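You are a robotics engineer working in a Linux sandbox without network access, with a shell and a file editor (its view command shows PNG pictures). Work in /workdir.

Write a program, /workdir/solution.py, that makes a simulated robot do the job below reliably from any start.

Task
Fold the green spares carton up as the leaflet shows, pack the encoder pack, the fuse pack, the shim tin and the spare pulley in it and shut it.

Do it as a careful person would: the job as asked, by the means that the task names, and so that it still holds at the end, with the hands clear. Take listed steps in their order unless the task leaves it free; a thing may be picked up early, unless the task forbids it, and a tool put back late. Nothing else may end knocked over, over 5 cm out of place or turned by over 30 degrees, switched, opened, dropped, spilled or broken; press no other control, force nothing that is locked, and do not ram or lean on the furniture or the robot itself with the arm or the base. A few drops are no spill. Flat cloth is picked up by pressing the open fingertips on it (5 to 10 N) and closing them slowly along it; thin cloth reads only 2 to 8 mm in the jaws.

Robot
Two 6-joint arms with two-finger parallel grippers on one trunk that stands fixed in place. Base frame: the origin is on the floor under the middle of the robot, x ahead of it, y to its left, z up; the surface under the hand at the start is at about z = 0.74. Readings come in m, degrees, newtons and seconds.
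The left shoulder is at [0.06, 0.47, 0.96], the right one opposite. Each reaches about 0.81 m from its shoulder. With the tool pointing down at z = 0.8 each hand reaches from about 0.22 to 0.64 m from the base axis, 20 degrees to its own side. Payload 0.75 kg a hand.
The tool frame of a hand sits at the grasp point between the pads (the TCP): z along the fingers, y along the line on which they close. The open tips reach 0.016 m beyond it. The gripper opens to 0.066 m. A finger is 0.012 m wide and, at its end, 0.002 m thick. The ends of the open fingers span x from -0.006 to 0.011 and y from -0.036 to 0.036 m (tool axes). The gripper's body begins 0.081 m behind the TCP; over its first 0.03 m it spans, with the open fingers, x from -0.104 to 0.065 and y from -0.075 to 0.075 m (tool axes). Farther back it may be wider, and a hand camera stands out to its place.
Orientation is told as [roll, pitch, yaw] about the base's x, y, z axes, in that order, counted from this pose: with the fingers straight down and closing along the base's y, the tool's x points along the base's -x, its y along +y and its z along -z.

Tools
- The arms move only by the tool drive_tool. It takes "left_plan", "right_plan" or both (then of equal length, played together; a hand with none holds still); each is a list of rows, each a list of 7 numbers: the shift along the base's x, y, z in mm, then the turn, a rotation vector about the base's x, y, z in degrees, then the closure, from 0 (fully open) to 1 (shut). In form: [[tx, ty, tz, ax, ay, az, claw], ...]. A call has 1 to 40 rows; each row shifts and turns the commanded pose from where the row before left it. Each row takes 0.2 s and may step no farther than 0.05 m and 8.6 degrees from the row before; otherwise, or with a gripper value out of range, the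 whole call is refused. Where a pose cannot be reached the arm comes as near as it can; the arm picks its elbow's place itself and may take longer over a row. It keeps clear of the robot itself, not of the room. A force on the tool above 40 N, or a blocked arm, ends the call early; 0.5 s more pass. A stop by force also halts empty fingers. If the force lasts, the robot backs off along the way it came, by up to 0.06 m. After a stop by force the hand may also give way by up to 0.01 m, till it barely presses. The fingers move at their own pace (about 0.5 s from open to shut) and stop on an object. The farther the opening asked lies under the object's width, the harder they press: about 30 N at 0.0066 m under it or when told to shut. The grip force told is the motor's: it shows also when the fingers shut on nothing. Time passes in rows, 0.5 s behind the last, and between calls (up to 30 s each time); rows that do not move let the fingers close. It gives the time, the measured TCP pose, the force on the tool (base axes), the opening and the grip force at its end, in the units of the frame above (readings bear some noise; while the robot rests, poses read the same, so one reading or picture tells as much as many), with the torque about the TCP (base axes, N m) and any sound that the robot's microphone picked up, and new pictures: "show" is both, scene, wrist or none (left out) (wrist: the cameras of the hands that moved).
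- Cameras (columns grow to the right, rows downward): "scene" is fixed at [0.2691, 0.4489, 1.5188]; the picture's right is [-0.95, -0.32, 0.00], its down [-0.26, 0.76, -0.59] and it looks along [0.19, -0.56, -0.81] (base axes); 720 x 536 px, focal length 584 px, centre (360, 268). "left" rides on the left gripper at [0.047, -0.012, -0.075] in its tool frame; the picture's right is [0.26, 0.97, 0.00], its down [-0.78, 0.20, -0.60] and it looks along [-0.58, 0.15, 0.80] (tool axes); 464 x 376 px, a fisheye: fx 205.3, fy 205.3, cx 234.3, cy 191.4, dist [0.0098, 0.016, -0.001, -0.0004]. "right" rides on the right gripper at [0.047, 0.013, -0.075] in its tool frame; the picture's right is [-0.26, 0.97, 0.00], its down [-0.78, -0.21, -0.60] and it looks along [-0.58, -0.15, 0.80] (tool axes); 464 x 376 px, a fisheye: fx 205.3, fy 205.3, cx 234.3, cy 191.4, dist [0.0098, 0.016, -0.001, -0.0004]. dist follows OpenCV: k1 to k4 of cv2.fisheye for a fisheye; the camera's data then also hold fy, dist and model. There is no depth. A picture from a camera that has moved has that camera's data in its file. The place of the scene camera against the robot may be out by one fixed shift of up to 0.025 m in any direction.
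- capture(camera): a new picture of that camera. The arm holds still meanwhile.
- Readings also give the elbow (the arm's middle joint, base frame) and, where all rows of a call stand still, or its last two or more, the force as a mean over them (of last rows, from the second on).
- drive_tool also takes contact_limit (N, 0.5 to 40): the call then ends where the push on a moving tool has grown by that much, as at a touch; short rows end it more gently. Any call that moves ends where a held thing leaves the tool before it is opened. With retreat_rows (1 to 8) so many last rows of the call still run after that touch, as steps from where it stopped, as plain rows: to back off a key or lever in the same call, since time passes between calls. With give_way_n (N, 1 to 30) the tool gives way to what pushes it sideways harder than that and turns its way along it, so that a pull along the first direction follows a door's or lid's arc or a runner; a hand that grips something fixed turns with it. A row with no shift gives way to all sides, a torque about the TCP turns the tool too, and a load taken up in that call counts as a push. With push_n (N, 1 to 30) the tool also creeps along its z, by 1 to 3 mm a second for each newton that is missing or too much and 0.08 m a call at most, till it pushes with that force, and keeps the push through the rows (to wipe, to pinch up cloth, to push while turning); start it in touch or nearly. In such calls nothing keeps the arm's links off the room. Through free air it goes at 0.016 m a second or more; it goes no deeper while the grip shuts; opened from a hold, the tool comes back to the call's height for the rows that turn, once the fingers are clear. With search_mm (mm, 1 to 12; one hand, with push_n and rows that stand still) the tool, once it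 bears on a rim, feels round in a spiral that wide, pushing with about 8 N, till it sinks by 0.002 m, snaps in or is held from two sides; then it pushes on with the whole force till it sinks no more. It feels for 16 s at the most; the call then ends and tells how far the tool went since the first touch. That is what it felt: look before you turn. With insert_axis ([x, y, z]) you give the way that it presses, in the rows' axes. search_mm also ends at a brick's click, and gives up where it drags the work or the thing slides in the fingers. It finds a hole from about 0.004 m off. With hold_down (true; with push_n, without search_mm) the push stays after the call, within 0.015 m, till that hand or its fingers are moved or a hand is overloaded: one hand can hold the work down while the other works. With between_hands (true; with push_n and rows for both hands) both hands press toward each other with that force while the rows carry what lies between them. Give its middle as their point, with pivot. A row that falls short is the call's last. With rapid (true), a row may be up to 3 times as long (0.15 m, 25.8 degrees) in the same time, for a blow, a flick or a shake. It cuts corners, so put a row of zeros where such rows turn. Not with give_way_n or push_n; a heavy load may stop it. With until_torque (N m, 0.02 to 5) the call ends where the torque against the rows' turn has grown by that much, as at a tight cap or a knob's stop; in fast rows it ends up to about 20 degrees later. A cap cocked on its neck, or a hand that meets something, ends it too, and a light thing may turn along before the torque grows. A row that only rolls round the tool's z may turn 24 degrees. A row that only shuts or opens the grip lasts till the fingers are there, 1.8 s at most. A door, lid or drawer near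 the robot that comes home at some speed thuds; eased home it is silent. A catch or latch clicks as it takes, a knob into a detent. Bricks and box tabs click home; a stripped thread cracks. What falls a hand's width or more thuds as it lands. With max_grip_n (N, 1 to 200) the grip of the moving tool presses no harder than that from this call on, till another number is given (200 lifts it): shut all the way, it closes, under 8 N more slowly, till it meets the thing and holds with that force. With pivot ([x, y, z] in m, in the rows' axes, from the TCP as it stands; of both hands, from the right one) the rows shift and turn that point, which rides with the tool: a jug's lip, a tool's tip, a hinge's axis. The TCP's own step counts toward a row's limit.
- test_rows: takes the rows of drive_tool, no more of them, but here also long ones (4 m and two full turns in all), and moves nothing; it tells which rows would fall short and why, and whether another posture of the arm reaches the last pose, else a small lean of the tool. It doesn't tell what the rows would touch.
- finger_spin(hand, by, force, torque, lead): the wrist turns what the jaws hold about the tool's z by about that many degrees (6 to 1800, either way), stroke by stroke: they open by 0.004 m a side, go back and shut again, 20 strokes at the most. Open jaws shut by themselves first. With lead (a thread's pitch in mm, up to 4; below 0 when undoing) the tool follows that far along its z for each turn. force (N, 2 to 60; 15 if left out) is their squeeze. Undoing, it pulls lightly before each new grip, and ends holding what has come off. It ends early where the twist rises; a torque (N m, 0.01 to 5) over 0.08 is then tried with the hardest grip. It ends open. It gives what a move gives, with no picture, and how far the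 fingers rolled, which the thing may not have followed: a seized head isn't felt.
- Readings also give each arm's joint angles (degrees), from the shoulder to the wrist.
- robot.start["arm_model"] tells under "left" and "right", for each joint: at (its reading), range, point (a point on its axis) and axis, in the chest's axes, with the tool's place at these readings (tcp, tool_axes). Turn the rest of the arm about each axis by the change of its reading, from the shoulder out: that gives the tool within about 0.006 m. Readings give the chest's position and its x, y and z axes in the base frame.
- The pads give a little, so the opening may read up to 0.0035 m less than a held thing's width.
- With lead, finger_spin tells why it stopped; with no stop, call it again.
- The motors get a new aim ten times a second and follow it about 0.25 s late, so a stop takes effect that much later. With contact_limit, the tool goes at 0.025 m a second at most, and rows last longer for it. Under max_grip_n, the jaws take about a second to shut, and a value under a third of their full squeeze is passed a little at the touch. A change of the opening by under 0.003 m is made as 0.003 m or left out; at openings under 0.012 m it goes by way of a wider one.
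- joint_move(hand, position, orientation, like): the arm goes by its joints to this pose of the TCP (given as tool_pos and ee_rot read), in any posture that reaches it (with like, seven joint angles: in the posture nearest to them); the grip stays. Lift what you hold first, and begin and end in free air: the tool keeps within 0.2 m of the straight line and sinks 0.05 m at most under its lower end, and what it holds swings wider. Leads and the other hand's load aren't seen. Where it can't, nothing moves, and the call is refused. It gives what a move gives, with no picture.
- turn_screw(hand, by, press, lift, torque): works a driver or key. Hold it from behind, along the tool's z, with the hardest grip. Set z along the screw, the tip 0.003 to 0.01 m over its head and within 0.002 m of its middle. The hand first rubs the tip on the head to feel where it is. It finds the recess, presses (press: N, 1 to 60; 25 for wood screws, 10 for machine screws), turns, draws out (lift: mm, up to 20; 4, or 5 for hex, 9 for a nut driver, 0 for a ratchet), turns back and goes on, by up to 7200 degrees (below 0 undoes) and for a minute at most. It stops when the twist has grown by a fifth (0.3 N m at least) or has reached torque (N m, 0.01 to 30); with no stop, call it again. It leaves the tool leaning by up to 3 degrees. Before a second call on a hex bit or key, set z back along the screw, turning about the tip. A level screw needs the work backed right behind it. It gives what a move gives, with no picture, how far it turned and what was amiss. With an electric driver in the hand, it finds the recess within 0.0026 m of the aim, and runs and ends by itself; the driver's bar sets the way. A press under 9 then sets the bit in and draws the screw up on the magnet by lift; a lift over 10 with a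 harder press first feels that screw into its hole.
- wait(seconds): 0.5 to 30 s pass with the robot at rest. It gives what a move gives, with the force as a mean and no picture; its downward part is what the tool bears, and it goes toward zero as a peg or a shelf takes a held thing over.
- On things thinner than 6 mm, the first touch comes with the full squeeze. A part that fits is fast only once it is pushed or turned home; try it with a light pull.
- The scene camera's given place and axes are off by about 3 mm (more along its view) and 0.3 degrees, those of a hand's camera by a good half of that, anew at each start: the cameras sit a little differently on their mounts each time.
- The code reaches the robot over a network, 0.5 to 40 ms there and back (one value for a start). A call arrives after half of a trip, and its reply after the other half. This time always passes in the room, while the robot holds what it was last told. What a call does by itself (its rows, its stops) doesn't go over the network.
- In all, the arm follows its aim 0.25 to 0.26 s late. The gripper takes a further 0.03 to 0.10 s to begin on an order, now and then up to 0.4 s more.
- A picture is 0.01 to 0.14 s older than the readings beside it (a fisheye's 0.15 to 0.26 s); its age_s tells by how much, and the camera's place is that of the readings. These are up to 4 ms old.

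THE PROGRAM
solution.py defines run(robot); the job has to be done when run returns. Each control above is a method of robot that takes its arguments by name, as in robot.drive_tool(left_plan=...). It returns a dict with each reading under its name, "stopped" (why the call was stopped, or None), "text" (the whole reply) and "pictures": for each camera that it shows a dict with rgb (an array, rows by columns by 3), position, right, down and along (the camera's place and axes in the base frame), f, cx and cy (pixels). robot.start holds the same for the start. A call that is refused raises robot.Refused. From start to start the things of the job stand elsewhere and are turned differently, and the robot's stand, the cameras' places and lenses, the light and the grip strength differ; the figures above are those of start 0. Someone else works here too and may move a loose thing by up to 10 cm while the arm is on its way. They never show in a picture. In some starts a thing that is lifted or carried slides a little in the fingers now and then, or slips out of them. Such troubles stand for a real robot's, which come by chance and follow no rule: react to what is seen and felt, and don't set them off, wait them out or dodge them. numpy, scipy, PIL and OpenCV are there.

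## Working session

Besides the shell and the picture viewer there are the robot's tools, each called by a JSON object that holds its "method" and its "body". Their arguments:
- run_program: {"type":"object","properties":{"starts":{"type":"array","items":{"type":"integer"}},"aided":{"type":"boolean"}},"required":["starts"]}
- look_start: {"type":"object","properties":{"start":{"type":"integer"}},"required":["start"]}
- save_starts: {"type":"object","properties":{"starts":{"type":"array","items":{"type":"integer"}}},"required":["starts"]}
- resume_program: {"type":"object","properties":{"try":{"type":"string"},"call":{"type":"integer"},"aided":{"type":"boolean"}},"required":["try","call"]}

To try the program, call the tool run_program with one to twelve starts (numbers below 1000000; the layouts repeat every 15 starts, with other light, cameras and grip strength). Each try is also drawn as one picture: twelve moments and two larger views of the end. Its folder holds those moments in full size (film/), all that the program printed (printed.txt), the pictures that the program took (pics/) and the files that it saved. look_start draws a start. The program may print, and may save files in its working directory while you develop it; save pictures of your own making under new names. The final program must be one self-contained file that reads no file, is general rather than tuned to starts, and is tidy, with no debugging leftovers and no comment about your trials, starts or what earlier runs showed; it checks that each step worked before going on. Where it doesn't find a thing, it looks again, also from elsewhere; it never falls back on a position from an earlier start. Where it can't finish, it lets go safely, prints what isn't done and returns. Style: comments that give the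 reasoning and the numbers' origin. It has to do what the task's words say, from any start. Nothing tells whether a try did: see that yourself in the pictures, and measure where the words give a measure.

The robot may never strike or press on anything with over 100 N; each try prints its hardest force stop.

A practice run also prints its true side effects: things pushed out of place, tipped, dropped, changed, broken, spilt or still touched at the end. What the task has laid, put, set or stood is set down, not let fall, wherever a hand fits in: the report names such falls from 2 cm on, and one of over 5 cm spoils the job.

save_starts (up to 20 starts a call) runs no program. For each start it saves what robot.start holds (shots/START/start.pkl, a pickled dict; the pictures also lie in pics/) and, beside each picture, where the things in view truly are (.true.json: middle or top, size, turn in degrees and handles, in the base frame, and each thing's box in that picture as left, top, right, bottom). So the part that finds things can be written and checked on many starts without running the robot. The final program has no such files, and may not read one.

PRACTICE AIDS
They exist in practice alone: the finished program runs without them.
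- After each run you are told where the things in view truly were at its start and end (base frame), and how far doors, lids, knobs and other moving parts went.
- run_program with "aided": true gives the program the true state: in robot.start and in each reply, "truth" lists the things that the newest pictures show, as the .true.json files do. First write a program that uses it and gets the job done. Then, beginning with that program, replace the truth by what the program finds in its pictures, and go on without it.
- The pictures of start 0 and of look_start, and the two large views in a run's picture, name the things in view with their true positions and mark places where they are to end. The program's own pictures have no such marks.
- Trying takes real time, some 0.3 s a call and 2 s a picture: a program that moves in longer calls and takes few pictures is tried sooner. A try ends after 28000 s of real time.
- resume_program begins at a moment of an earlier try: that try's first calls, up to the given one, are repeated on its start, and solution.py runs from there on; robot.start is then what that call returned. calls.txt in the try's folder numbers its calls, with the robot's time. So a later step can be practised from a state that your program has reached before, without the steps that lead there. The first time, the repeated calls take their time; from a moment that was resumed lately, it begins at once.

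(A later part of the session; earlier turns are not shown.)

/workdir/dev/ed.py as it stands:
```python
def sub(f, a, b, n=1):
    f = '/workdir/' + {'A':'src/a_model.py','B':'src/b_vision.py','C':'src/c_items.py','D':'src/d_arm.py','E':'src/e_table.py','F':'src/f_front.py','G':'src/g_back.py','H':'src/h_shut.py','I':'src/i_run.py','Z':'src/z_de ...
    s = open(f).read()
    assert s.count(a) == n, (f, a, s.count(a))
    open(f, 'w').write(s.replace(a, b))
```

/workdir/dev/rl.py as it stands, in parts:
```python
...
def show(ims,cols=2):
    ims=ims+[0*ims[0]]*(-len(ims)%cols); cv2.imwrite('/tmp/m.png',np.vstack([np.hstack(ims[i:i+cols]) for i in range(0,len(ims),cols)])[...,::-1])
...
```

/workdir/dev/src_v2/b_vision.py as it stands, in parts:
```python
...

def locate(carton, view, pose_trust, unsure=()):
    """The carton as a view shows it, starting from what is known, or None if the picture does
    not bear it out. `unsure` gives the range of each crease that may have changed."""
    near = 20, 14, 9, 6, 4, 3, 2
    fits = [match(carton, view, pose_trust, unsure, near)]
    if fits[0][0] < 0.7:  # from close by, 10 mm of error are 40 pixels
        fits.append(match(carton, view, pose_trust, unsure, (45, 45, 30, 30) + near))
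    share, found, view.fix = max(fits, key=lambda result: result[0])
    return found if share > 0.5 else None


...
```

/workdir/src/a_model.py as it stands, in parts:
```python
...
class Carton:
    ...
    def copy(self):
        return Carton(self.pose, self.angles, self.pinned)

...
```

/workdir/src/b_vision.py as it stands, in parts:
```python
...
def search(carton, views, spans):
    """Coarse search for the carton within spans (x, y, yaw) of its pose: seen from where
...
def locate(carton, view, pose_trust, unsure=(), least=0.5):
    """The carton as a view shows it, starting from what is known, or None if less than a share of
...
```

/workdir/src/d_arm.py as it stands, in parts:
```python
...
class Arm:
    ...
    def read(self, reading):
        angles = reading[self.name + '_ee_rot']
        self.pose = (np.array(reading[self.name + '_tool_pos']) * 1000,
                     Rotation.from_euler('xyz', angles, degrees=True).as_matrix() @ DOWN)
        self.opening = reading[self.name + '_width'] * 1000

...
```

```bash
cd /workdir; sed -n 190,280p src/b_vision.py; sed -n 285,345p src/d_arm.py
```

```text
    def score(angle):
        trial.angles[name] = angle
        return np.sum(draw(trial, view) * seen) - abs(angle - carton.angles[name])

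    rough = max(np.arange(low, high + 0.1, 2.5), key=score)
    carton.angles[name] = max(rough + V(-1, 0, 1), key=score)


def search(carton, views, spans):
    """Coarse search for the carton within spans (x, y, yaw) of its pose: seen from where
    the cameras are, its panels have to be green and a band of table round it must not be."""
    folded = placed(carton.angles)
    grid = np.mgrid[-176:260:14, -147:148:14].reshape(2, -1).T.astype(float)
    on = np.array([folded[NAMES[i]][0] @ V(*p, CARD) + folded[NAMES[i]][1]
                   for p, i in zip(grid, panel_at(grid)) if i >= 0])
    gap = norm(grid[:, None] - on[:, :2]).min(1)
    off = np.c_[grid, 0 * gap][(gap > 12) & (gap < 32)]
    points, sign = np.r_[on, off], np.r_[np.ones(len(on)), -np.ones(len(off))]
    images = [(cv2.GaussianBlur((2 * v.green.clip(0, 1) - 1) * v.free, (0, 0), 2), v.camera())
              for v in views]
    for steps in ((12, 12, 6), (3, 3, 2)):
        xs, ys, yaws = (c + np.arange(-s, s + 1, d) for c, s, d in zip(carton.pose, spans, steps))
        places = np.stack(np.meshgrid(xs, ys, [TABLE]), -1).reshape(-1, 1, 3)
        scores = np.array([sum(sample(image, project(cam, places + points @ rz(yaw).T)) @ sign
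                               for image, cam in images) for yaw in yaws])
        i, j = np.unravel_index(scores.argmax(), scores.shape)
        carton.pose, spans = V(*places[j, 0, :2], yaws[i]), steps


def match(carton, view, pose_trust, unsure, reaches):
    """One fit, with edges sought so many pixels off. Returns the share of the expected edges
    that then show, the carton and the view's fix."""
    found, guess = carton.copy(), carton.copy()
    view.fix = view.guess.copy()
    skipped = [i for name in unsure for i in family(name)]
    bent = {n: 2.5 for n in CREASES if abs(found.angles[n]) > 1 and NAMES.index(n) not in skipped}
    fit(found, view, guess, pose_trust, bent, reaches, skipped)
    if unsure:
        for name in unsure:
            scan(found, view, name, *unsure[name])
            guess.angles[name] = found.angles[name]
        bent = {n: 2.5 for n in CREASES if abs(found.angles[n]) > 1}
        fit(found, view, guess, pose_trust, bent, (5, 3, 2))
    expected, seen = support(found, view)
    return seen / (expected + 15), found, view.fix


def locate(carton, view, pose_trust, unsure=(), least=0.5):
    """The carton as a view shows it, starting from what is known, or None if less than a share of
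    its edges show. `unsure` gives the range of each crease that may have changed."""
    near = 20, 14, 9, 6, 4, 3, 2
    fits = [match(carton, view, pose_trust, unsure, near)]
    if fits[0][0] < 0.7:  # from close by, 10 mm of error are 40 pixels
        fits.append(match(carton, view, pose_trust, unsure, (45, 45, 30, 30) + near))
    share, found, view.fix = max(fits, key=lambda result: result[0])
    return found if share > least else None


# The fingers' outline near the tips, measured in wrist pictures: for each straight edge its
# start (y from the jaw), its direction, a way out of the finger and the stretch used.
FINGER_LINES = [
    ((-1.44, 0, 16), (-0.305, 0.07, -1), (-1, 0, 0), range(3, 36, 2)),
    ((8.21, 2, 16), (0.206, 0.412, -1), (1, 1, 0), range(3, 36, 2)),
    ((0, 0, 15.35), (1, 0, 0), (0, 0, 1), range(7)),
]


def finger_edges(width):
    rows = [np.array([V(*start) + V(0, width / 2, 0) + s * V(*along), along, out]) * [1, side, 1]
            for side in (1, -1) for start, along, out, stretch in FINGER_LINES for s in stretch]
    return np.moveaxis(rows, 1, 0)


def mount_error(view, R, width):
    """How far (tool axes) a wrist camera sits from its given place, by its own fingertips."""
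    cam = view.camera()
    at, along, out = (a @ R.T for a in finger_edges(width))
    at, x = at + view.tcp, np.zeros(3)
    for reach in (10, 6, 3, 2):
        pixel = project(cam, at - R @ x)
        normal = (project(cam, at - R @ x + along) - pixel)[:, ::-1] * [1, -1]
        normal *= (np.sign(np.sum((project(cam, at - R @ x + out) - pixel) * normal, 1)) / norm(normal))[:, None]
        offsets = np.arange(-reach - 1, reach + 1.01, 0.5)
        bright = sample(view.bright, pixel[:, None] + normal[:, None] * offsets[:, None])
        shift, height = peaks(bright[:, 4:] - bright[:, :-4], offsets[2:-2])
        found = pixel + normal * shift[:, None]
        x = solve(lambda x: np.sum((found - project(cam, at - R @ x)) * normal, 1),
                  x, np.zeros(3), np.full(3, 2.), height > 25, reach)
    return x

        for _ in range(3):
            self.move(near, far, step=step, swing=7.5, rest=2)
            for arm, way in ((self.near, near), (self.far, far)):
                if way:
                    arm.learn()
            near, far = ([To()] if way and within and norm(arm.at - arm.as_true(*arm.goal)[0]) > within else ()
                         for arm, way in ((self.near, near), (self.far, far)))
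            if not near and not far:
                return

    def way(self, arm, way):
        """`way` as the argument that move and glide take for that arm."""
        return {'near' if arm is self.near else 'far': way}

    def view(self, arm):
        """A picture from a hand at rest. Its fix is expected near the mean of the last ones:
        it changes by some 3 mm and a degree with the posture."""
        picture = self.robot.capture(camera=arm.name)['pictures'][arm.name]
        tcp, R = arm.pose
        if arm.fixes:
            fix = np.mean(arm.fixes[-6:], 0) * [0.8, 0.8, 1, 1, 1, 0.9]  # or it drifts with the carton's pose
            return View(picture, tcp, R @ arm.mount, fix, (4, 4, 3, 2, 2, 1.5))
        return View(picture, tcp, R @ arm.mount, arm.fix, (7, 7, 5, 3, 3, 3))

    def look(self, arm, moved=True, unsure=()):
        """Finds the carton from where a hand is, and with it that hand's fix. `moved` tells that
        it may have been touched since it was last seen. Returns the view."""
        view = self.view(arm)
        if arm.load:
            view.hide(arm.pose[0] + view.fix[:3] + HELD @ arm.pose[1].T)
        found = locate(self.carton, view, (6, 6, 3) if moved else (1, 1, 0.5), unsure)
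        if found is None:
            shifted = self.carton.copy()
            search(shifted, [view], (108, 108, 30))
            found = locate(shifted, view, (20, 20, 6), unsure, 0.62)  # its print can pass for an edge
        if found is None:
            raise Trouble('the carton does not look as expected')
        self.carton, arm.fix = found, view.fix
        arm.fixes.append(view.fix)
        if self.holder:
            self.holder.anchor = self.holder.arm.pose[0]
        self.use(self.side, self.on_carton)
        return view

    def approach(self, arm, way, moved=True, unsure=()):
        """Goes along a way that ends near the carton and looks; again if that was not there."""
        for _ in range(3):
            self.glide(**self.way(arm, way))
            goal, R = arm.as_true(*arm.goal)
            try:
                self.look(arm, moved, unsure)
            except Trouble:  # more of it shows from farther back
                self.glide(**self.way(arm, [To(goal + 45 * R[:, 2])]))
                self.look(arm, True, unsure)
                self.glide(**self.way(arm, [To(goal, R)]))
                return
            here = arm.as_true(*arm.goal)[0]
            arm.goal = arm.as_read(here, R)  # the next move puts the attitude right, too
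            if norm(here - goal) < 20:
                return
            way, moved = way[-1:], True
```

```bash
cd /workdir; cat src/g_back.py src/i_run.py
```

```text
# ---------------------------------------------------------------- folding: back and lid

# The lid is too far off to be worked on from the back. So the carton is drawn in for its wings,
# and turned across, its lid to the left arm, for all that hinges the other way. These are its
# poses and the room needed there, as in TO_FOLD. A slanted finger clears a tray 80 mm from its tip.
FOR_WING = {1: ((345, 0, 0), 80, 205, 130, 205), -1: ((345, 0, 0), 80, 205, 205, 130)}
ACROSS = (385, -110, 90), 105, 105, 80, 320
TO_PACK = (345, 0, 0), 80, 100, 130, 130
TO_SHUT = (385, -25, 90), 105, 105, 120, 200
HANGING = rz(-90)  # the hands as they hang, seen from the carton that stands across
FLAPS = dict.fromkeys(('left wing', 'right wing', 'tuck'), 90)
AT_WING = rz(20) @ SLANT  # turned in, the hand stays clear of the trays


def fold_back_ear(bot):
    """It has to stay nearly square, or the rising back wall jams under it."""
    lay_out(bot, ASTRAY)
    R = rx(-15)
    hold(bot, -2, -35, width=24)
    bot.near.tip = BETWEEN

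    def push(angle, force=0, back=0, up=0):
        at, on = touch('left back ear', {'left side': 90, 'left back ear': angle}, 94, 116, R, (1, -1))
        return To(at - back * on + up * UP, R, 0, force * on)

    sweep_ear(bot, bot.mine('back ear'), push, 159)  # of which it keeps 0.6
    check_fold(bot, bot.mine('back ear'), 92, 86)


def grip_front(bot, v=0, lean=12):
    """The far hand pinches the locked front wall, above anything that lies in the carton."""
    arm, R = bot.far, rx(lean) @ HANGING
    arm.tip = BETWEEN
    tip = V(-58, v, 28 if bot.table.packed or v else 18)
    bot.approach(arm, [To(tip + R[:, 2] * 85, R, 36), To(tip + R[:, 2] * 50)])
    bot.glide(far=[To(tip + R[:, 2] * (54 - tip[2]) / R[2, 2])], within=2)
    bot.pinch(arm, [To(tip), To(width=0)], 'front wall')
    bot.holder = Holder(arm, 4, 12)


def carry(bot, where):
    """Drags the carton to a pose by its front wall, and keeps hold of it."""
    arm, pose = bot.far, bot.table.station(*where)
    grip_front(bot)
    old, new = arm.frame, Frame(pose, bot.side)
    Q, here, R = old.axes.T @ new.axes, arm.at, arm.as_true(*arm.goal)[1]
    there = old.axes.T @ (new.origin - old.origin) + Q @ here
    bot.carton.pose = pose
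    bot.move(far=[To(here + 4 * UP), To(there + 4 * UP, Q @ R), To(there, force=-4 * UP)], step=12, swing=4, rest=2)
    pose[:2] += (old.axes @ (arm.at - there))[:2]
    bot.holder = Holder(arm, 4, 12)
    bot.use(bot.side, on_carton=True)


def bring(bot, where):
    """Carries the carton to a pose unless it is seen to stand there."""
    for _ in range(3):
        off = bot.carton.pose - bot.table.station(*where)
        if norm(off[:2]) < 15 and abs(off[2]) < 7:
            return
        carry(bot, where)
        let_go(bot)
        bot.look(bot.far)
        bot.glide(far=park(bot, bot.far))
    raise Trouble('the carton does not go where it is carried')


def lay_lid_back(bot):
    """Only the table can back the lid against the push on its flaps. So it is pressed down till it
    floats just high enough for a finger to get under them; the crease gives back some 8 degrees."""
    def on_top(angle, force=0):
        Q, t = placed({'back wall': angle})['lid']
        return To(Q @ V(160, 80, CARD) + t, AT_WING, force=-force * Q[:, 2])

    start = bot.carton.angles['back wall'] + 20
    bot.glide([To(on_top(start).at + (0, 60, 0)), on_top(start)], within=2)
    bot.move([on_top(a, 1.5) for a in np.linspace(start, 3, 6)], step=12, rest=3)
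    bot.move([on_top(a) for a in (15, 25, 40)], step=12)


def fold_back_wall(bot):
    """The far hand lifts the carton for the near finger to get under a wing. Pushed there, it is the
    back wall's crease that bends, for it has the longer lever. It is not held, so it keeps little."""
    near, far, under = bot.near, bot.far, V(175, 108, SKIM + 1)
    carry(bot, FOR_WING[bot.side])
    near.tip, R = LOWER, far.as_true(*far.goal)[1]
    bot.move(far=[To(width=20)], rest=1)  # in the fingers it stands askew
    bot.approach(near, [To(under + (-12, 45, 85), AT_WING, OPEN), To(under + (-10, 40, 20))])
    here = far.at
    bot.glide([To(under + (-10, 32, 6))], within=2)
    bot.move(far=[To(here, width=0), To(), To(), To(here + 20 * UP, ry(-5) @ R)], step=10, rest=1)
    bot.move([To(under + (-8, 24, 1)), To(under)], step=10)
    bot.move(far=[To(here, R, force=-6 * UP)], step=10, rest=1)
    bot.holder = Holder(far, 6, 12)

    def push(angle, force=0):
        by = np.interp(angle, (30, 90), (0, -25))  # so the upper finger stays before the lid
        R = ry(by) @ rz(by) @ AT_WING
        at, on = touch('left wing', {'back wall': angle}, *under[:2], R)
        return To(V(*at[:2], max(at[2], SKIM)), R, force=force * on)

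    lookout = To(under + (-60, 40, 70))  # the base has to be in view, too
    bot.move([push(a, 3) for a in np.linspace(8, 103, 9)])  # 13 degrees go into the lid's flex and the pinch's play
    bot.move([push(a) for a in np.linspace(90, 14, 7)] + [To(under), To(under + (-10, 35, 6))])
    bot.glide([To(under + (-10, 40, 20)), lookout])
    check_fold(bot, 'back wall', 25, 15)
    lay_lid_back(bot)
    let_go(bot)
    bot.glide([lookout])
    check_fold(bot, 'back wall', 13, 6)


def lower_lid(bot, spot, R, slope):
    """The far hand takes the floating lid down along its arc to a known slope."""
    arm, width = bot.far, 50
    arm.tip, lead = BETWEEN, abs(R[0, 1]) * width / 2  # the finger that meets the lid first

    def on_slope(angle, up=0):
        Q, t = placed({'back wall': angle})['lid']
        return To(Q @ V(spot[0] + lead, spot[1], CARD) + t + (-lead, 0, up), R, width)

    start = max(slope, bot.carton.angles['back wall'])
    bot.approach(arm, [on_slope(start, 80), on_slope(start, 25)], moved=False)
    bot.move(far=[on_slope(a) for a in np.linspace(start, slope, 3)], step=10)


# A flap of the lid: where the near finger lies under it (u, v), that hand's attitude and opening,
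# the force that bends it there and how far; and where, how and how hard the far hand pins the lid.
Flap = namedtuple('Flap', 'name spot R width force top pin pin_R pin_force')
WING_FOLD = Flap('left wing', (162, 111), AT_WING, OPEN, 7, 162, (140, -15), PRESS, 14)
TUCK_FOLD = Flap('tuck', (244, 0), HANGING @ rx(-42), 40, 6.5, 110, (170, 0), HANGING @ PRESS, 20)


def fold_flap(bot, flap):
    """The near finger goes under a flap while the lid floats, and folds it once the lid is pinned."""
    out, axis = flap.R[:, 2] * [1, 1, 0] / norm(flap.R[:2, 2]), V(*PANELS[flap.name].axis, 0)
    bot.near.tip = BETWEEN + (0, flap.width / 2, 0)

    def outside(by, z):
        return To(V(*flap.spot, z) + by * out, flap.R, flap.width)

    def push(angle, share=1):
        at, on = touch(flap.name, {flap.name: angle}, *flap.spot, flap.R)
        return To(V(*at[:2], max(at[2], SKIM)), force=share * flap.force * on)

    bot.approach(bot.near, [outside(52, 85), outside(48, 22)])
    lower_lid(bot, flap.pin, flap.pin_R, np.degrees(21 / (flap.spot[0] - 61.5)))  # 21 mm under the flap
    bot.glide([outside(26, 12)], within=2)
    bot.move([outside(16, 10), outside(0, 9)], step=8)  # half way between the table and the flap
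    if (bot.near.at - outside(0, SKIM).at) @ out > 7:
        raise Trouble(f'the finger does not get under the {flap.name}')
    press_down(bot, (*flap.pin, CARD), flap.pin_force)
    bot.move([push(a) for a in (15, 30, 45, 60)], step=10, rest=1)
    # The push takes up the play in the wrist, which moves the fingertip by up to 10 mm.
    name = flap.name.replace('left', bot.near.name)
    bot.carton.angles[name], bot.carton.pinned = 60, True
    with suppress(Trouble):
        bot.look(bot.near, moved=False, unsure={name: (25, 90)})
    bot.carton.pinned = False
    angles, extra = [60, *range(75, flap.top - 5, 18), flap.top, flap.top], np.zeros(3)
    for before, angle in zip(angles, angles[1:]):  # unturned, the extra force would pull the tip off the edge
        extra = bot.servo([push(angle)], turn(axis * (angle - before)) @ extra)
    bot.wait(DWELL)
    bot.move([push(a, 0) for a in np.linspace(flap.top - 12, flap.top / 2, 6)], step=10)
    bot.glide([To(push(flap.top / 2).at + 110 * flap.R[:, 2] * [0.4, 0.4, 1])], step=20)
    bot.holder, here = None, bot.far.at
    bot.move(far=[To(here), To(here + (-1, 0, 15)), To(here + (-6, 0, 45))], step=6)
    bot.glide(far=park(bot, bot.far))


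def fold_wing(bot):
    """It is left leaning in by some 6 degrees, and will go inside the wall by itself."""
    if bot.carton.angles['back wall'] < 6:
        fold_back_wall(bot)
        work_from(bot, bot.side)
    bring(bot, FOR_WING[bot.side])
    fold_flap(bot, WING_FOLD)
    bot.glide([To((135, 75, 90), rz(10) @ rx(-18))])
    check_fold(bot, bot.mine('wing'), 97, 90)


def fold_tuck(bot):
    """It is left some 25 degrees short of square: its spring against the front wall is what keeps
    the lid shut. A crease cannot be taken back, so the push starts too weak and grows as needed."""
    bring(bot, ACROSS)
    fold_flap(bot, TUCK_FOLD)
    bot.glide([To((255, 0, 90), HANGING @ rx(-15), OPEN)])
    check_fold(bot, 'tuck', 65, 50)


def raise_lid(bot):
    """Folds the back wall up again and holds it there, to stay."""
    arm, R = bot.near, HANGING @ SLANT
    grip_front(bot)
    arm.tip = LOWER

    def push(angle, force):
        at, on = touch('lid', dict(FLAPS, **{'back wall': angle}), 203, 0, R)
        return To(V(*at[:2], max(at[2], SKIM)), R, OPEN, 2.5 * force * on)

    def beside(up):
        return To(push(bot.carton.angles['back wall'] - 7, 0).at + (38, 0, up), R, OPEN)

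    bot.approach(arm, [beside(85), beside(25)], unsure={'back wall': (0, 60)})
    start = bot.carton.angles['back wall']
    bot.move([beside(3), push(start - 7, 0)], step=10)
    bot.move([push(a, 1) for a in np.arange(start + 5, 92, 8)], step=12)
    bot.servo([push(97, 1)], again=1)
    bot.wait(DWELL)
    bot.move([push(a, 0) for a in np.linspace(91, 48, 8)], step=12)
    bot.glide([To(arm.at + (55, 0, 48))], step=20)  # along the fingers, or the upper one catches the tuck
    check_fold(bot, 'back wall', 48, 35)


# ---------------------------------------------------------------- the job

TRIES = 4

# What each step does, the side of the hand that does it, how, and the creases it may leave anywhere.
# The order is the leaflet's.
Step = namedtuple('Step', 'what side do creases')
STEPS = [
    Step('clear a place', 0, make_room, []),
    Step('slide the blank there', 0, lay_out, []),
    Step('fold the right side up', -1, fold_side, SIDES),
    Step('fold the left side up', 1, fold_side, SIDES + ['left front ear', 'left back ear']),
    Step('fold the left front ear in', 1, fold_front_ear, ['left side', 'left front ear']),
    Step('fold the right front ear in', -1, fold_front_ear, ['right side', 'right front ear']),
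    Step('fold the front wall up', -1, raise_front_wall, ['front wall']),
    Step('roll the inner wall in and lock it', -1, lock_front, ['front wall', 'wall top', 'inner wall']),
    Step('fold the right back ear in', -1, fold_back_ear, ['right back ear']),
    Step('fold the left back ear in', 1, fold_back_ear, ['left back ear']),
    Step('fold the back wall up', 1, fold_back_wall, ['back wall']),
    Step('fold the left wing', 1, fold_wing, ['back wall', 'left wing']),
    Step('fold the right wing', -1, fold_wing, ['back wall', 'right wing']),
    Step('fold the tuck', 1, fold_tuck, ['back wall', 'tuck']),
    Step('raise the lid', 1, raise_lid, ['back wall']),
    *(Step(f'pack the {name}', 1, partial(pack, name=name), []) for name in SPOTS),
    Step('crease the lid', 1, crease_lid, ['lid']),
    Step('shut the lid', 1, shut_lid, ['lid']),
]


def put_back(bot, grasp):
    """Returns an item that is still in the fingers to where it was taken from."""
    arm, pose = grasp.arm, bot.table.items[grasp.name]
    bot.use(1)
    bot.glide(**bot.way(arm, [To((*arm.at[:2], OVER_WALLS)), over(pose, OVER_WALLS, grasp.yaw, grasp.lean)]), step=15)
    set_down(bot, grasp, pose, grasp.yaw, 0, 18)


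def clear_hands(bot):
    """Takes all force off, lets go and draws each hand back along its fingers."""
    bot.holder = None
    for arm in bot.arms:
        arm.settle()
    with suppress(Trouble):
        bot.move([To()], [To()])
    for arm in (bot.near, bot.far):
        if arm.load and is_held(arm.load):
            with suppress(Trouble):
                put_back(bot, arm.load)
        arm.load, width = None, min(OPEN, arm.opening + 14 * (arm.opening > 3))
        with suppress(Trouble):
            bot.move(**bot.way(arm, [To(width=width), To(), To(arm.at + 70 * arm.as_true(*arm.goal)[1][:, 2])]),
                     step=10, max_grip_n=200)


def attempt(bot, step):
    """Does a step. If it goes wrong, the hands draw back, look at everything anew and try again."""
    for tried in range(TRIES):
        try:
            if tried:
                clear_hands(bot)
                least = -45 if 'ear' in step.what else 0  # only the ears ever bend backward
                survey(bot, set(ITEMS) - set(bot.table.packed), dict.fromkeys(step.creases, (least, 105)))
            if step.side:
                work_from(bot, step.side)
            step.do(bot)
            return True
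        except (Trouble, ValueError) as trouble:  # the latter from a fit with nothing to go on
            print(f'Trying to {step.what}: {trouble}')
    return False


def run(robot):
    bot = Bot(robot)
    done = len(list(takewhile(partial(attempt, bot), STEPS)))
    if done < len(STEPS):
        clear_hands(bot)
        print('Not done:', '; '.join(step.what for step in STEPS[done:]))
    else:
        print('The carton is folded, packed and shut.')
    with suppress(Trouble):
        if bot.place is not None:
            work_from(bot, 1)
```

```bash
cd /workdir; python3 - <<'E'
exec(open('/workdir/dev/ed.py').read())
sub('D', """        if found is None:
            shifted = self.carton.copy()
            search(shifted, [view], (108, 108, 30))
            found = locate(shifted, view, (20, 20, 6), unsure, 0.62)  # its print can pass for an edge
        if found is None:
            raise""", """        if found is None:
            raise""")
sub('B', '''def locate(carton, view, pose_trust, unsure=(), least=0.5):
    """The carton as a view shows it, starting from what is known, or None if less than a share of
    its edges show.''', '''def locate(carton, view, pose_trust, unsure=()):
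    """The carton as a view shows it, starting from what is known, or None if less than half of
    its edges show.''')
sub('B', "return found if share > least else None", "return found if share > 0.5 else None")
E
grep -n "locate\|least" src/z_debug.py; sed -n 1,110p src/e_table.py; cat dev/m.sh dev/o.sh
```

```text
# ---------------------------------------------------------------- laying the table out

# Places for the left fingertips to look down from (x, y, lean away from the robot). From the
# first the two cameras see all but what the fingers hide; the others look behind them.
LOOKOUTS = [(350, 190, 0), (470, 110, 10), (330, 290, 0), (480, 250, 15), (280, 110, 0)]
LOOKOUT_HEIGHT = 240  # over the tallest thing on the table, the 210 mm roller


def anchor(carton, views):
    """A view only tells where the carton is from that hand, whose yaw may be 4 degrees out. The
    line between the two hands is known better, so all is moved to where they need least fixing."""
    k = [0, 1, 5]
    levers = [np.array([[1, 0, -y], [0, 1, x], [0, 0, 1]])
              for x, y in (np.radians(view.tcp[:2] - carton.pose[:2]) for view in views)]
    by = np.linalg.lstsq(np.vstack([A / view.trust[k, None] for A, view in zip(levers, views)]),
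                         np.concatenate([((view.guess - view.fix) / view.trust)[k] for view in views]), rcond=None)[0]
    carton.pose += by
    for A, view in zip(levers, views):
        view.fix[k] += A @ by


def survey(bot, wanted=(), unsure=()):
    """Looks down with both hands till the carton and the wanted items have been seen."""
    missing, carton = set(wanted), None
    for x, y, lean in LOOKOUTS:
        bot.use(1)
        for arm in bot.arms:
            arm.tip = BETWEEN
        bot.glide(*([To((*arm.at[:2], max(arm.at[2], LOOKOUT_HEIGHT - 60))),
                     To((x, y * arm.side, LOOKOUT_HEIGHT), ry(-lean), OPEN)] for arm in bot.arms))
        views = [bot.view(arm) for arm in bot.arms]
        for arm, view in zip(bot.arms, views):
            if not arm.mount.any():
                arm.mount = mount_error(view, arm.pose[1], arm.opening)
                view.mount = arm.pose[1] @ arm.mount
        guess = (carton or bot.carton or Carton((400, 0, 0))).copy()
        if carton is None:
            search(guess, views, (120, 120, 42) if bot.carton and (x, y, lean) == LOOKOUTS[0] else (144, 204, 90))
        shown = []
        for view in views:
            # From across the carton, a flap that lies looks like one that stands.
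            judged = {name: unsure[name] for name in unsure if not (shown and name.startswith('left'))}
            found = locate(carton or guess, view, (3, 3, 1) if carton else (30, 30, 10), judged)
            if found is None:
                view.fix = view.guess
            else:
                carton = bot.carton = found
                shown.append(view)
        if len(shown) == 2:
            anchor(carton, shown)
        for arm, view in zip(bot.arms, views):
            arm.fix = view.fix
            missing -= set(bot.table.take_in(view, arm.side))
        bot.table.note_tall()
        if carton and not missing:
            return
    raise Trouble('not found: ' + ', '.join(sorted(missing) + ['the carton'] * (carton is None)))


# Where the carton is folded (x, y, yaw), and the room that it and the hands need there: toward the
# robot, away from it, to the right and to the left. Both arms reach all of its front there.
TO_FOLD = (395, 0, 0), 145, 215, 185, 185


# Outermost points of a hand's body in tool axes: the rail's ends and both cameras.
BODY = np.array([(x, y, -78) for x in (-15, 25) for y in (-75, 75)]
                + [(x, y, z) for x, z in ((66, -72), (66, -105), (-105, -90), (-105, -140)) for y in (-28, 28)])


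def within_reach(arm, at, R):
    """Whether a hand can stand there, 25 mm short of its full reach, with its body over the
    trays and clear of the robot's platform (x < 172, up to 90 mm over the table)."""
    p, tool = arm.as_read(V(*at), R)
    q = inverse(arm.shoulder, p, tool, V(-50 * arm.side, 20, 80, 0, 80, 0))
    body = p + BODY @ tool.T - TABLE * UP
    return (in_range(q) and 40 < q[2] < 165 and q[1] < 62 and 15 < q[4] and abs(q[5]) < 160
            and body[:, 2].min() > 35 and np.all((body[:, 0] > 185) | (body[:, 2] > 102)))


Grasp = namedtuple('Grasp', 'arm name yaw lean width')
GRASP_HEIGHT = 5  # of the fingertips over an item's foot
CARRIED = GRASP_HEIGHT + 40  # over the trays' rims
ITEM_GRIP = 8     # N: many times an item's weight, and light on the card packs
PACKING_LEAN = -12  # keeps the hand's cameras off the open lid


def choose_grasp(bot, name, to_pack):
    """The most upright grasp that has room for the fingers, across the narrow side if it can be.
    To go in the carton it has to be across that side and at the packing lean, or it is None."""
    pose, (length, width, _) = bot.table.items[name], ITEMS[name]
    room, options = room_round(bot.table.taken(but=name)), []
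    for arm in bot.arms:
        for by in range(0, 360, 90 if length > width else 15):
            yaw, span = wrap(pose[2] + by), length if by % 180 else width
            fingers = pose[:2] + np.outer((1, -1), rz(yaw)[:2, 1]) * (span / 2 + 15)
            tight = max(0, 20 - room[cell(fingers)].min())
            cost = abs(yaw + 20 * arm.side) / 60 + 4 * (span > width) + tight + 6 * (arm.side * pose[1] < 0)
            if abs(yaw) < 150 and (not to_pack or span == width and tight < 10):
                options += [(cost + abs(lean) / 8, Grasp(arm, name, yaw, lean, span))
                            for lean in ([PACKING_LEAN] if to_pack else range(-36, 37, 12))]
    for _, grasp in sorted(options, key=lambda option: option[0]):
        if all(within_reach(grasp.arm, (*pose[:2], z), rz(grasp.yaw) @ ry(grasp.lean)) for z in (GRASP_HEIGHT, 80)):
            return grasp
    if not to_pack:
        raise Trouble(f'the {name} is out of reach')
    return None


def over(xy, z, yaw, lean, width=None):
#!/bin/bash
# dev build: src + debug + main given as text or file
cd /workdir; cat src/[a-y]_*.py src/z_debug.py > solution.py; if [ -f "dev/$1" ]; then cat dev/$1 >> solution.py; else echo -e "def main(bot):\n    $1" >> solution.py; fi; python3 -m py_compile solution.py
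#!/bin/bash
# o.sh RUNGLOB [regex] [from-regex]
cd /workdir; for d in $(ls -d runs/$1* | grep -E "^runs/${1%\$}$( [[ $1 =~ start[0-9]+$ ]] && echo \$)"); do echo "== $d"; sed -n "/${3:-.}/,\$p" $d/out.txt | grep -E "${2:-.}" | sed 's/ f(0,0,0)//g; s/-0\b\([,)]\)/0\1/g' | cut -c1-${W:-260}; done
```

```bash
cd /workdir; cat src/h_shut.py; cat src/z_debug.py | sed -n 1,161p
```

```text
# ---------------------------------------------------------------- packing and shutting

# Each spare's place (u, v) in the order of packing. They leave room for the fingers, and for
# the tuck and the wings, which come down outside ROOM (least u, most u, most |v|).
SPOTS = {'encoder pack': (-10, 46), 'fuse pack': (25, -47), 'shim tin': (33, 3), 'spare pulley': (-18, -9)}
ROOM = -45, 58, 80
OVER_WALLS = GRASP_HEIGHT + 58


def in_carton(bot, pose):
    """A pose on the table as seen from the carton."""
    return V(*(pose[:2] - bot.carton.pose[:2]) @ rz(bot.carton.pose[2])[:2, :2], pose[2] - bot.carton.pose[2])


def fits(name, pose, margin=0):
    rim = footprint(pose, ITEMS[name], margin)
    return rim[:, 0].min() > ROOM[0] and rim[:, 0].max() < ROOM[1] and abs(rim[:, 1]).max() < ROOM[2]


def free_spot(bot, name):
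    """The item's own spot, or the nearest one that the items already packed leave free."""
    others = [footprint(pose, ITEMS[other]).astype('f4') for other, pose in bot.table.packed.items()]

    def cost(spot):
        fingers = np.add(spot, np.outer((1, -1), (0, ITEMS[name][1] / 2 + 6)))
        rim = np.r_[footprint(V(*spot, 0), ITEMS[name]), fingers, [spot]]
        gap = min((-cv2.pointPolygonTest(other, tuple(p), True) for other in others for p in rim), default=4)
        return norm(np.subtract(spot, SPOTS[name])) + 30 * max(0, 4 - gap)

    return min((spot for spot in product(range(-22, 37, 2), range(-52, 53, 2)) if fits(name, V(*spot, 0), 3)), key=cost)


def pack(bot, name):
    bring(bot, TO_PACK)
    seen = bot.table.items[name]
    if not fits(name, in_carton(bot, seen)):  # else it has slipped out just over its place
        seen = put_in(bot, name)
    if not fits(name, in_carton(bot, seen), -3):
        raise Trouble(f'the {name} lies in the way of the lid')
    bot.table.packed[name] = in_carton(bot, seen)
    del bot.table.items[name]


def put_in(bot, name):
    """Sets an item in the carton. Returns where it is seen to lie then."""
    grasp = pick_up(bot, name, to_pack=True)
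    if grasp.lean != PACKING_LEAN or grasp.width > ITEMS[name][1]:
        lay_aside(bot, grasp)
        grasp = pick_up(bot, name, to_pack=True)
    arm, lean, spot = grasp.arm, grasp.lean, free_spot(bot, name)
    bot.glide(**bot.way(arm, [over(bot.table.items[name], CARRIED, grasp.yaw, lean)]), step=15)
    bot.use(1, on_carton=True)
    beside = (0, 165 * arm.side)
    bot.glide(**bot.way(arm, [over(beside, CARRIED, 0, lean), over(beside, OVER_WALLS, 0, lean)]), step=22)
    check_held(grasp)
    bot.approach(arm, [over(spot, OVER_WALLS, 0, lean)])
    set_down(bot, grasp, spot, 0, CARD, 6)
    lookout = over((spot[0] - 8, 0), 80, 0, lean, OPEN)  # from farther back, a fingertip covers the item
    bot.glide(**bot.way(arm, [over(spot, 70, 0, lean), lookout]))
    view = bot.look(arm)
    seen = find_item(view, colours(view), name, bot.carton.pose, 100, CARD)
    if seen is None:
        raise Trouble(f'the {name} is not to be seen in the carton')
    return seen


def behind_lid(angle, u, force=0, back_wall=90):
    """The shut fingers on the lid's back, at u of the blank; `angle` is the sum of its two creases."""
    R, back_wall = HANGING @ rx(-38), min(angle, back_wall)
    at, on = touch('lid', dict(FLAPS, **{'back wall': back_wall, 'lid': angle - back_wall}), u, 0, R, (1, -1))
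    return To(at, R, 0, force * on)


def lid_slope(bot):
    return bot.carton.angles['back wall'] + bot.carton.angles['lid']


def get_behind_lid(bot):
    """Returns the lid's slope."""
    def behind(back, up, width=0):
        to = behind_lid(lid_slope(bot), 198, back_wall=bot.carton.angles['back wall'])
        return To(to.at + (back, 0, up), to.R, width)

    bot.near.tip = BETWEEN
    known = bot.carton.angles
    unsure = {name: (max(0, known[name] - 18), known[name] + 18) for name in ('back wall', 'lid')}
    bot.approach(bot.near, [behind(55, 60, OPEN), behind(50, 40, OPEN)], unsure=unsure)
    bot.glide([behind(45, 35), behind(18, 3)], step=20)
    return lid_slope(bot)


def crease_lid(bot):
    """Bending the lid's crease would tip the carton over, so its front wall is pinched for the
    first 45 degrees, from aside, out of the flaps' way."""
    bring(bot, TO_SHUT)
    grip_front(bot, 55, -40)
    start = get_behind_lid(bot)
    bot.move([behind_lid(a, 198, 1.5) for a in np.r_[start:88:8, 88]], step=12)
    bot.servo([behind_lid(a, 196, 3) for a in (95, 105, 115, 125, 135)])
    bot.wait(DWELL)
    bot.move([behind_lid(a, 196) for a in range(125, 60, -10)], step=12)
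    bot.holder, out = None, bot.far.at + 45 * bot.far.as_true(*bot.far.goal)[1][:, 2]
    bot.move(far=[To(width=20), To(), To(out)], step=10)
    bot.glide([To(bot.near.at + (30, 0, 25))])
    bot.carton.angles.update({'back wall': 54, 'lid': 24})


def on_lid(angle, force=0):
    """Near the crease the push cannot tip the carton, and is hard enough to hold it."""
    return behind_lid(angle, np.interp(angle, (80, 110), (190, 163)), force)


AT_FRONT = HANGING @ rx(40)        # the far hand, leaning out of the tuck's swing
AJAR = {'back wall': 52, 'lid': 54}  # where the lid springs back to if the tuck does not hold it


def swing_lid_over(bot):
    """The far hand stands before the carton against the push. The tuck ends 30 mm over the wall."""
    start = get_behind_lid(bot)
    bot.far.tip = BETWEEN
    bot.approach(bot.far, [To((-100, 0, 120), AT_FRONT, OPEN), To((-85, 0, 80))], moved=False)
    bot.glide(far=[To((-80, 0, 70), width=0), To((-72, 0, 38))], step=20)
    bot.move(far=[To((-65, 0, 38))], step=5)
    bot.holder = Holder(bot.far, 0, 10)
    bot.carton.angles.update(AJAR)
    bot.servo([on_lid(a, np.interp(a, (80, 110, 130), (0.5, 3, 5))) for a in np.r_[min(start, 110):143:8, 147]])
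    bot.holder = None
    bot.move(far=[To((-78, 0, 40))], step=6)


def under_tuck(slope, u):
    """The far tip at u, 6 mm lower than the tuck's end, which catches on a finger from 20 mm up.
    It stays over the wall, or the lid would wedge it there."""
    Q, t = placed({'back wall': 90, 'lid': slope - 90})['lid']
    crease = Q @ V(218, 0, CARD / 2) + t
    return V(u, 0, max(53, crease[2] - np.sqrt(35 ** 2 - min(crease[0] - u - 3, 28) ** 2) - 6))


class Tucking:
    """Left alone, the tuck would land on the front wall. So the far fingers, leaning so that their
    face is upright, push its end in and guide it down. The near hand counts from where it was when
    the lid was measured, and has to stay over the lid's arc, or it takes the carton along."""

    def __init__(self, bot):
        self.bot, near = bot, bot.near
        bot.glide(far=[To((-92, 0, 60)), To((-95, 0, 92), HANGING @ rx(27), OPEN)])
        bot.carton.angles.update({'back wall': 90, 'lid': 59})
        try:
            bot.look(bot.far, unsure={'lid': (46, 72), 'tuck': (8, 80)})
            self.start = lid_slope(bot)
        finally:
            bot.carton.angles.update(AJAR)
        self.goal, self.at = (at - on_lid(self.start).at for at in (near.as_true(*near.goal)[0], near.at))
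        self.force, self.extra, self.more = near.force, np.zeros(3), np.zeros(3)

    def slope(self):
        """The near hand is some 55 mm from the lid's crease, so a millimetre down is 1.05 degrees."""
        return self.start + 1.05 * ((on_lid(self.start).at + self.at) - self.bot.near.at)[2]

    def step(self, slope, press, u, push):
        """Moves both hands; the near one takes the far one's push. Returns the far one's goal."""
        near, face = self.bot.near, under_tuck((slope + self.slope()) / 2, u)
        self.bot.far.set_out()
        self.bot.move([To(on_lid(slope).at + self.goal, force=self.force + self.extra - (0.8 * push, 0, press))],
                      [To(face, force=self.more + (push, 0, 0))], step=5)
        self.extra += near.sway(on_lid(self.slope()).at + self.at)
        return face

    def push_in(self, end):
        self.bot.glide(far=[To(width=0), To(), To(under_tuck(self.start, -88)), To(under_tuck(self.start, -77))],
                       within=2, step=15)
        for u, push in (-70, 0), (-65, 1), (-60, 2.5), (end - 5, 4), (end, 4), (end, 4):
            self.more = self.bot.far.make_up(self.more, self.step(self.start, 0, u, push), (1, 1, 0))

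    def lid_goes_down(self, u):
        """On the wall's top the tuck would stop it at 162 degrees. Past that, the fingers make way."""
        press = 0
        while press < 14 and (before := self.slope()) < 174:
            self.step(before + 6, press, u - max(0, before - 166), 4)
            press += 4 * (self.slope() < before + 2)
        return self.slope() > 167


def tuck_in(bot):
    """If the tuck still meets the wall, the lid is let up again and the fingers push farther."""
    swing_lid_over(bot)
    for u in (-48, -45, -42):  # the wall's inner face is at -53
        hands = Tucking(bot)
        hands.push_in(u)
        if hands.lid_goes_down(u - 1):
            break
        hands.step(hands.start, 0, u - 1, 4)
        hands.step(hands.start, 0, -80, 0)
    else:
        raise Trouble('the tuck does not go behind the front wall')
    bot.move([on_lid(177, 6)], [To(bot.far.at + (-9, 0, 3)), To((-78, 0, 56))], step=4)


def shut_lid(bot):
    if lid_slope(bot) < 165:
        bring(bot, TO_SHUT)
        tuck_in(bot)
    else:  # the tuck is in already
        bot.near.tip = BETWEEN
        bot.approach(bot.near, [To(on_lid(180).at + up * UP, on_lid(180).R, OPEN) for up in (70, 45)])
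        bot.glide([To(on_lid(180).at + 20 * UP, width=0), To(), To()], within=2)
    bot.carton.angles.update({'back wall': 88, 'lid': 90, 'tuck': 90})
    bot.near.set_out(-5 * UP)
    bot.move([on_lid(180, 6), on_lid(185, 10)], step=4, rest=2)
    bot.wait(DWELL)
    bot.move([on_lid(182), To(on_lid(180).at + 25 * UP)], step=4)
    bot.glide([To((110, 0, 120), width=OPEN)], [To((-120, 0, 90), AT_FRONT, OPEN)])
    bot.wait(DWELL)
    bot.look(bot.far, unsure={'lid': (30, 96)})
    if lid_slope(bot) < 165:
        bot.carton.angles.update(AJAR, tuck=65)
    if lid_slope(bot) < 177:  # of 180: its front edge is then over 6 mm up
        raise Trouble('the lid has not stayed shut')


# ================================================================ DEV ONLY
import pickle, glob, time, traceback
from scipy.spatial import cKDTree
np.set_printoptions(precision=1, suppress=True, linewidth=250)
NEAR = 8
OUT, PICS, TRUTH, NEW, CALLS = [], [], {}, set(), [0]
def log(*a): OUT.append(' '.join(str(x) for x in a))
def fmt(a): return '(' + ','.join(f'{x:.0f}' for x in a) + ')'
def fm1(a): return '(' + ','.join(f'{x:.1f}' for x in a) + ')'
def short(n): return ''.join(w[0] for w in n.split())
TN = {'ls':'left side','rs':'right side','lfe':'left front ear','rfe':'right front ear','lbe':'left back ear','rbe':'right back ear','fw':'front wall','wt':'wall top','iw':'inner wall','bw':'back wall','l':'lid','llw':'left wing','rlw':'right wing','lf':'tuck'}
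def true_carton():
    t = TRUTH.get('c')
    if not t: return None
    c = Carton((t['centre'][0]*1000, t['centre'][1]*1000, t['yaw']+90))
    for n, v in TRUTH.items():
        if n.startswith('c ') and 'moves' in v: c.angles[TN.get(short(n[2:]), 'tuck')] = v['now']
    return c
class Spy:
    def __init__(s, r): s.r = r; s.start = r.start; s.Refused = r.Refused; s.last = r.start; s.take(r.start)
    def take(s, r):
        if 'left_tool_pos' in r: s.last = r
        if r.get('pictures'): NEW.clear()
        for t in r.get('truth') or []:
            n = t['name'].replace('green spares carton', 'c'); TRUTH[n] = t; NEW.add(n)
        return r
    def __getattr__(s, n):
        def call(**k):
            CALLS[0] += 1; return s.take(getattr(s.r, n)(**k))
        return call
def box(x, y, z, d=8): return np.stack(np.meshgrid(*[np.linspace(a, b, int((b-a)/d)+2) for a, b in (x, y, z)]), -1).reshape(-1, 3)
BODY = np.vstack([box((-15,25),(-75,75),(-105,-78),12), box((-105,-60),(-22,22),(-140,-90),14), box((-60,-15),(-15,15),(-135,-105),14), box((35,66),(-28,28),(-105,-72),12), box((-30,35),(-36,36),(-215,-105),18)])
def hand_points(w):
    return np.vstack([[(x, g*(w/2+y), 16-d) for d in np.arange(0,80,6) for x in np.linspace(-1.5-.305*d, 8.2+.206*d, 3) for y in (.07*d, 2+min(.412*d,30)) for g in (1,-1)], BODY])
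_y, _x = np.nonzero(LABELS[::8, ::8] >= 0); CI = LABELS[::8, ::8][_y, _x]; CP = np.c_[_x*4.-180, _y*4.-150, np.full(len(_x), 1.5)]
def caller():
    st = [f for f in traceback.extract_stack()[:-1] if f.name not in ('move','glide','_move','_glide','caller','servo','_view','view','look','_look','steer','approach','check_fold','transfer','_servo')]
    return f'{st[-1].name}:{st[-1].lineno}'
_m, _v = Bot.move, Bot.view
def _move(s, near=(), far=(), step=25, swing=6, rest=0, **o):
    P = {a: a.path(w, step, swing) for a, w in ((s.near, near), (s.far, far)) if w}; worst = {}; n = max(map(len, P.values()))
    if s.carton: Rc, tc = s.carton.panels(); tree = cKDTree(np.einsum('nij,nj->ni', Rc[CI], CP) + tc[CI])
    for k in sorted(set(list(range(0, n, 2)) + [n-1])):
        W = []
        for a in s.arms:
            if a in P: pt = P[a][min(k, len(P[a])-1)]; (p, R), w = a.as_read(*pt[:2]), pt[2]
            else: (p, R), w = a.pose, a.width
            G = hand_points(w); X = p + a.fix[:3] + G @ (turn(a.fix[3:]) @ R).T; W.append(X); b = G[:, 2] < -66
            if a in P:
                d = {'table': X[b, 2].min()-748, 'platform': np.maximum(X[:, 0]-175, X[:, 2]-832).min()}
                if s.carton: d['carton'] = tree.query(X[b], distance_upper_bound=15)[0].min()
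                for m, x in d.items(): worst[a.name[0]+'-'+m] = min(worst.get(a.name[0]+'-'+m, 99), x)
        worst['hands'] = min(worst.get('hands', 99), cKDTree(W[0]).query(W[1], distance_upper_bound=20)[0].min()-5)
    bad = {m: round(x) for m, x in worst.items() if x < NEAR}; text = ''
    try: _m(s, near, far, step, swing, rest, **o); text = s.robot.last['text']
    except Stopped as e: text = 'STOP ' + str(e); raise
    finally:
        r = s.robot.last; t = f"[{r['t']:.0f}] {caller()}"
        for a in P: t += f" {a.name[0].upper()}{fmt(a.at)} e{fm1(a.at-a.as_true(*a.goal)[0])} f{fmt(a.force)} F{fmt(a.frame.axes.T@np.array(r[a.name+'_force']))} w{a.opening:.0f}/{r[a.name+'_gripper_force']:.0f}"
        ex = [l.replace('approached as far as the arm can','')[:170] for l in text.split('\n') if l and not l.startswith(('t:','left_','right_','chest','left joints allow','right joints allow','stops so'))]
        log(t, *ex, f'!!NEAR {bad}' if bad else '')
def _view(s, arm):
    v = _v(s, arm)
    for p in PICS[:-2]:
        if 'view' in p: p['fix'] = p.pop('view').fix
    PICS.append(dict(tag=caller(), cam=arm.name, pic=v.picture, tcp=v.tcp, R=arm.pose[1], mount=v.mount, guess=v.guess, width=arm.opening, carton=s.carton and (s.carton.pose.copy(), dict(s.carton.angles)), truth=[TRUTH[n] for n in NEW if n in TRUTH], view=v))
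    return v
Bot.move, Bot.view = _move, _view
def state(tag, est=None):
    c = true_carton()
    if c is None or 'c' not in NEW: log('   >>', tag, est and fmt(est.pose), est and ' '.join(f'{short(n)}={a:.0f}' for n, a in est.angles.items() if abs(a) > 1)); return
    log('   >>', tag, 'true', fmt(c.pose), 'est', est and fm1(est.pose-c.pose), f"tilt {TRUTH['c']['tilt']}" if TRUTH['c']['tilt'] else '',
        ' '.join(f'{k}={c.angles[n]:.0f}' + (f'~{est.angles[n]:.0f}' if est and abs(est.angles[n]-c.angles[n]) > 3.5 else '') for k, n in TN.items() if (abs(c.angles[n]) > 2.5 and not (c.angles['inner wall'] > 80 and abs(c.angles[n] - 90) < 3 and k in 'ls rs lfe rfe fw wt iw'.split())) or (est and abs(est.angles[n] - c.angles[n]) > 3.5)))
def snap(bot, cam='near', tag=''):
    name = {'near': bot.near.name, 'far': bot.far.name}.get(cam, cam); r = bot.robot.capture(camera=name)
    PICS.append(dict(tag=tag or caller(), cam=name, pic=r['pictures'][name], truth=r.get('truth'))); state(f'#{len(PICS)-1} {tag}')
def mark(bot, name):
    bot.wait(0.5); st = {k: v for k, v in bot.__dict__.items() if k not in ('robot', 'arms', 'near', 'far')}
    arms = [{k: v for k, v in a.__dict__.items() if k != 'frame'} for a in bot.arms]; c = st.pop('carton'); st['table'] = st['table'].__dict__
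    st['holder'] = bot.holder and {k: v for k, v in bot.holder.__dict__.items() if k != 'arm'}
    for d in arms: d['lag'] = d['lag'].__dict__
    pickle.dump((st, arms, c and (c.pose, c.angles), TRUTH, CALLS[0]), open(f'mark_{name}.pkl', 'wb')); log('MARK', name, 'call', CALLS[0], 't', bot.robot.last['t'])
def load(bot, run, name):
    st, arms, c, T, CALLS[0] = pickle.load(open(glob.glob(f'/workdir/runs/{run}' + '*' * (run[-1] != '/'))[0] + f'/mark_{name}.pkl', 'rb'))
    bot.table.__dict__.update(st.pop('table')); h = st.pop('holder')
    for a, d in zip(bot.arms, arms): a.lag.__dict__.update(d.pop('lag'))
    bot.__dict__.update(st); bot.carton = c and Carton(*c); TRUTH.update(T)
    for a, d in zip(bot.arms, arms): a.__dict__.update(d)
    bot.use(bot.side, bot.on_carton); bot.place = V(*bot.place[:2], 0)
    if h: bot.holder = Holder(bot.far, 1, 6); bot.holder.__dict__.update(h)
def run(robot):
    t0, c0 = time.time(), time.process_time(); bot = Bot(Spy(robot))
    try: main(bot)
    except Trouble as e: log('FAIL', e, traceback.extract_tb(e.__traceback__)[-1].lineno)
    except Exception: log('CRASH', traceback.format_exc())
    finally:
        log(f"END t={bot.robot.last['t']:.0f} calls={CALLS[0]} pics={len(PICS)} real={time.time()-t0:.0f} cpu={time.process_time()-c0:.0f} from {time.strftime('%H:%M:%S', time.gmtime(t0))}")
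        for p in PICS:
            v = p.pop('view', None); p['fix'] = v.fix if v else p.get('fix')
        pickle.dump(PICS, open('log.pkl', 'wb')); open('out.txt', 'w').write('\n'.join(OUT) + '\n')
_mt = match
def match(carton, view, *a):
    r = _mt(carton, view, *a); view.match = max(r[0], getattr(view, 'match', 0)); view.n = getattr(view, 'n', 0) + 1; return r
_ts = Tucking.step
def _tstep(s, *a):
    r = _ts(s, *a)
    if 'tuck' in SNAP: snap(s.bot, 'far', f'{fmt(s.extra)} {fmt(s.more)} {s.slope():.0f}')
    return r
Tucking.step = _tstep
_l = Bot.look
def _look(s, arm, moved=True, unsure=()):
    try: return _l(s, arm, moved, unsure)
    finally:
        v = PICS[-1]['view']; PICS[-1]['args'] = (moved, unsure); c = true_carton(); rel = ''
        if c is not None and 'c' in NEW:
            PICS[-1]['true'] = (c.pose.copy(), dict(c.angles))
        state(f"#{len(PICS)-1} {caller()} {arm.name[0]} m{getattr(v,'match',0):.2f}{'*'*(getattr(v,'n',1)-1)} fix{fm1(v.fix)}", s.carton)
Bot.look = _look
def steps(bot, todo):
    for name, f in todo: f(); mark(bot, name)

SNAP = set()
_s = Bot.servo
def _servo(s, way, extra=(0, 0, 0), axes=(1, 1, 1), again=0, **o):
    who = caller().split(':')[0]
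    if who not in SNAP: return _s(s, way, extra, axes, again, **o)
    for to in way + way[-1:] * again: extra = _s(s, [to], extra, axes, 0, **o); snap(s, 'near', fmt(extra))
    return extra
Bot.servo = _servo
def resume(bot, todo):
    t = bot.robot.start['t']
    if t > 1:
        import re
        for f in sorted(glob.glob('/workdir/runs/*/out.txt'))[::-1]:
            m = [n for n, T in re.findall(r'MARK (\S+) call \d+ t (\S+)', open(f).read()) if abs(float(T) - t) < .06]
            if m and norm(pickle.load(open(f[:-7] + f'mark_{m[0]}.pkl', 'rb'))[1][0]['pose'][0] - bot.arms[0].pose[0]) < 1: break
        else: raise Exception('no mark')
        load(bot, f.split('/')[-2] + '/', m[0]); log('FROM', f, m[0]); todo = todo[[n for n, _ in todo].index(m[0]) + 1:]
    steps(bot, todo)
_w = Bot.wait
def _wait(s, t):
    r = _w(s, t)
    if t > 6 and 'dwell' in SNAP: snap(s, 'near', 'dwell')
    return r
Bot.wait = _wait

def print(*a):
    e = sys.exc_info()[1]
    log('Again', *a, *([f'{f.name}:{f.lineno}' for f in traceback.extract_tb(e.__traceback__)[1:4]] if e else []))
import sys
KEYS = 'aside out side1 side2 ear1 ear2 front locked bear1 bear2 bwall wing1 wing2 tuck back penc pfus pshi pspa crease shut'.split()
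def job(bot, last='shut', skip=(), tries=4):
    global TRIES; TRIES = tries
    def one(key, step):
        if key in skip: return
        if not attempt(bot, step): raise Trouble('gave up: ' + step.what)
        if key == 'aside': log('place', bot.place, bot.table.edge(), {k[:3]: fmt(v) for k, v in bot.table.items.items()})
        if key == 'pspa': log('packed', {k[:3]: fmt(v) for k, v in bot.table.packed.items()})
    resume(bot, [(k, partial(one, k, s)) for k, s in zip(KEYS, STEPS)][:KEYS.index(last) + 1])
    if last == 'shut': snap(bot, 'far', 'end'); bot.wait(30); snap(bot, 'far', 'end+30'); work_from(bot, 1)
```

```bash
cd /workdir; python3 - <<'E'
exec(open('/workdir/dev/ed.py').read())
sub('G', "40, 6.5, 110, (170, 0)", "40, 6.5, 108, (170, 0)")
E
dev/m.sh "job(bot)"; echo ok
```

```text
ok
```

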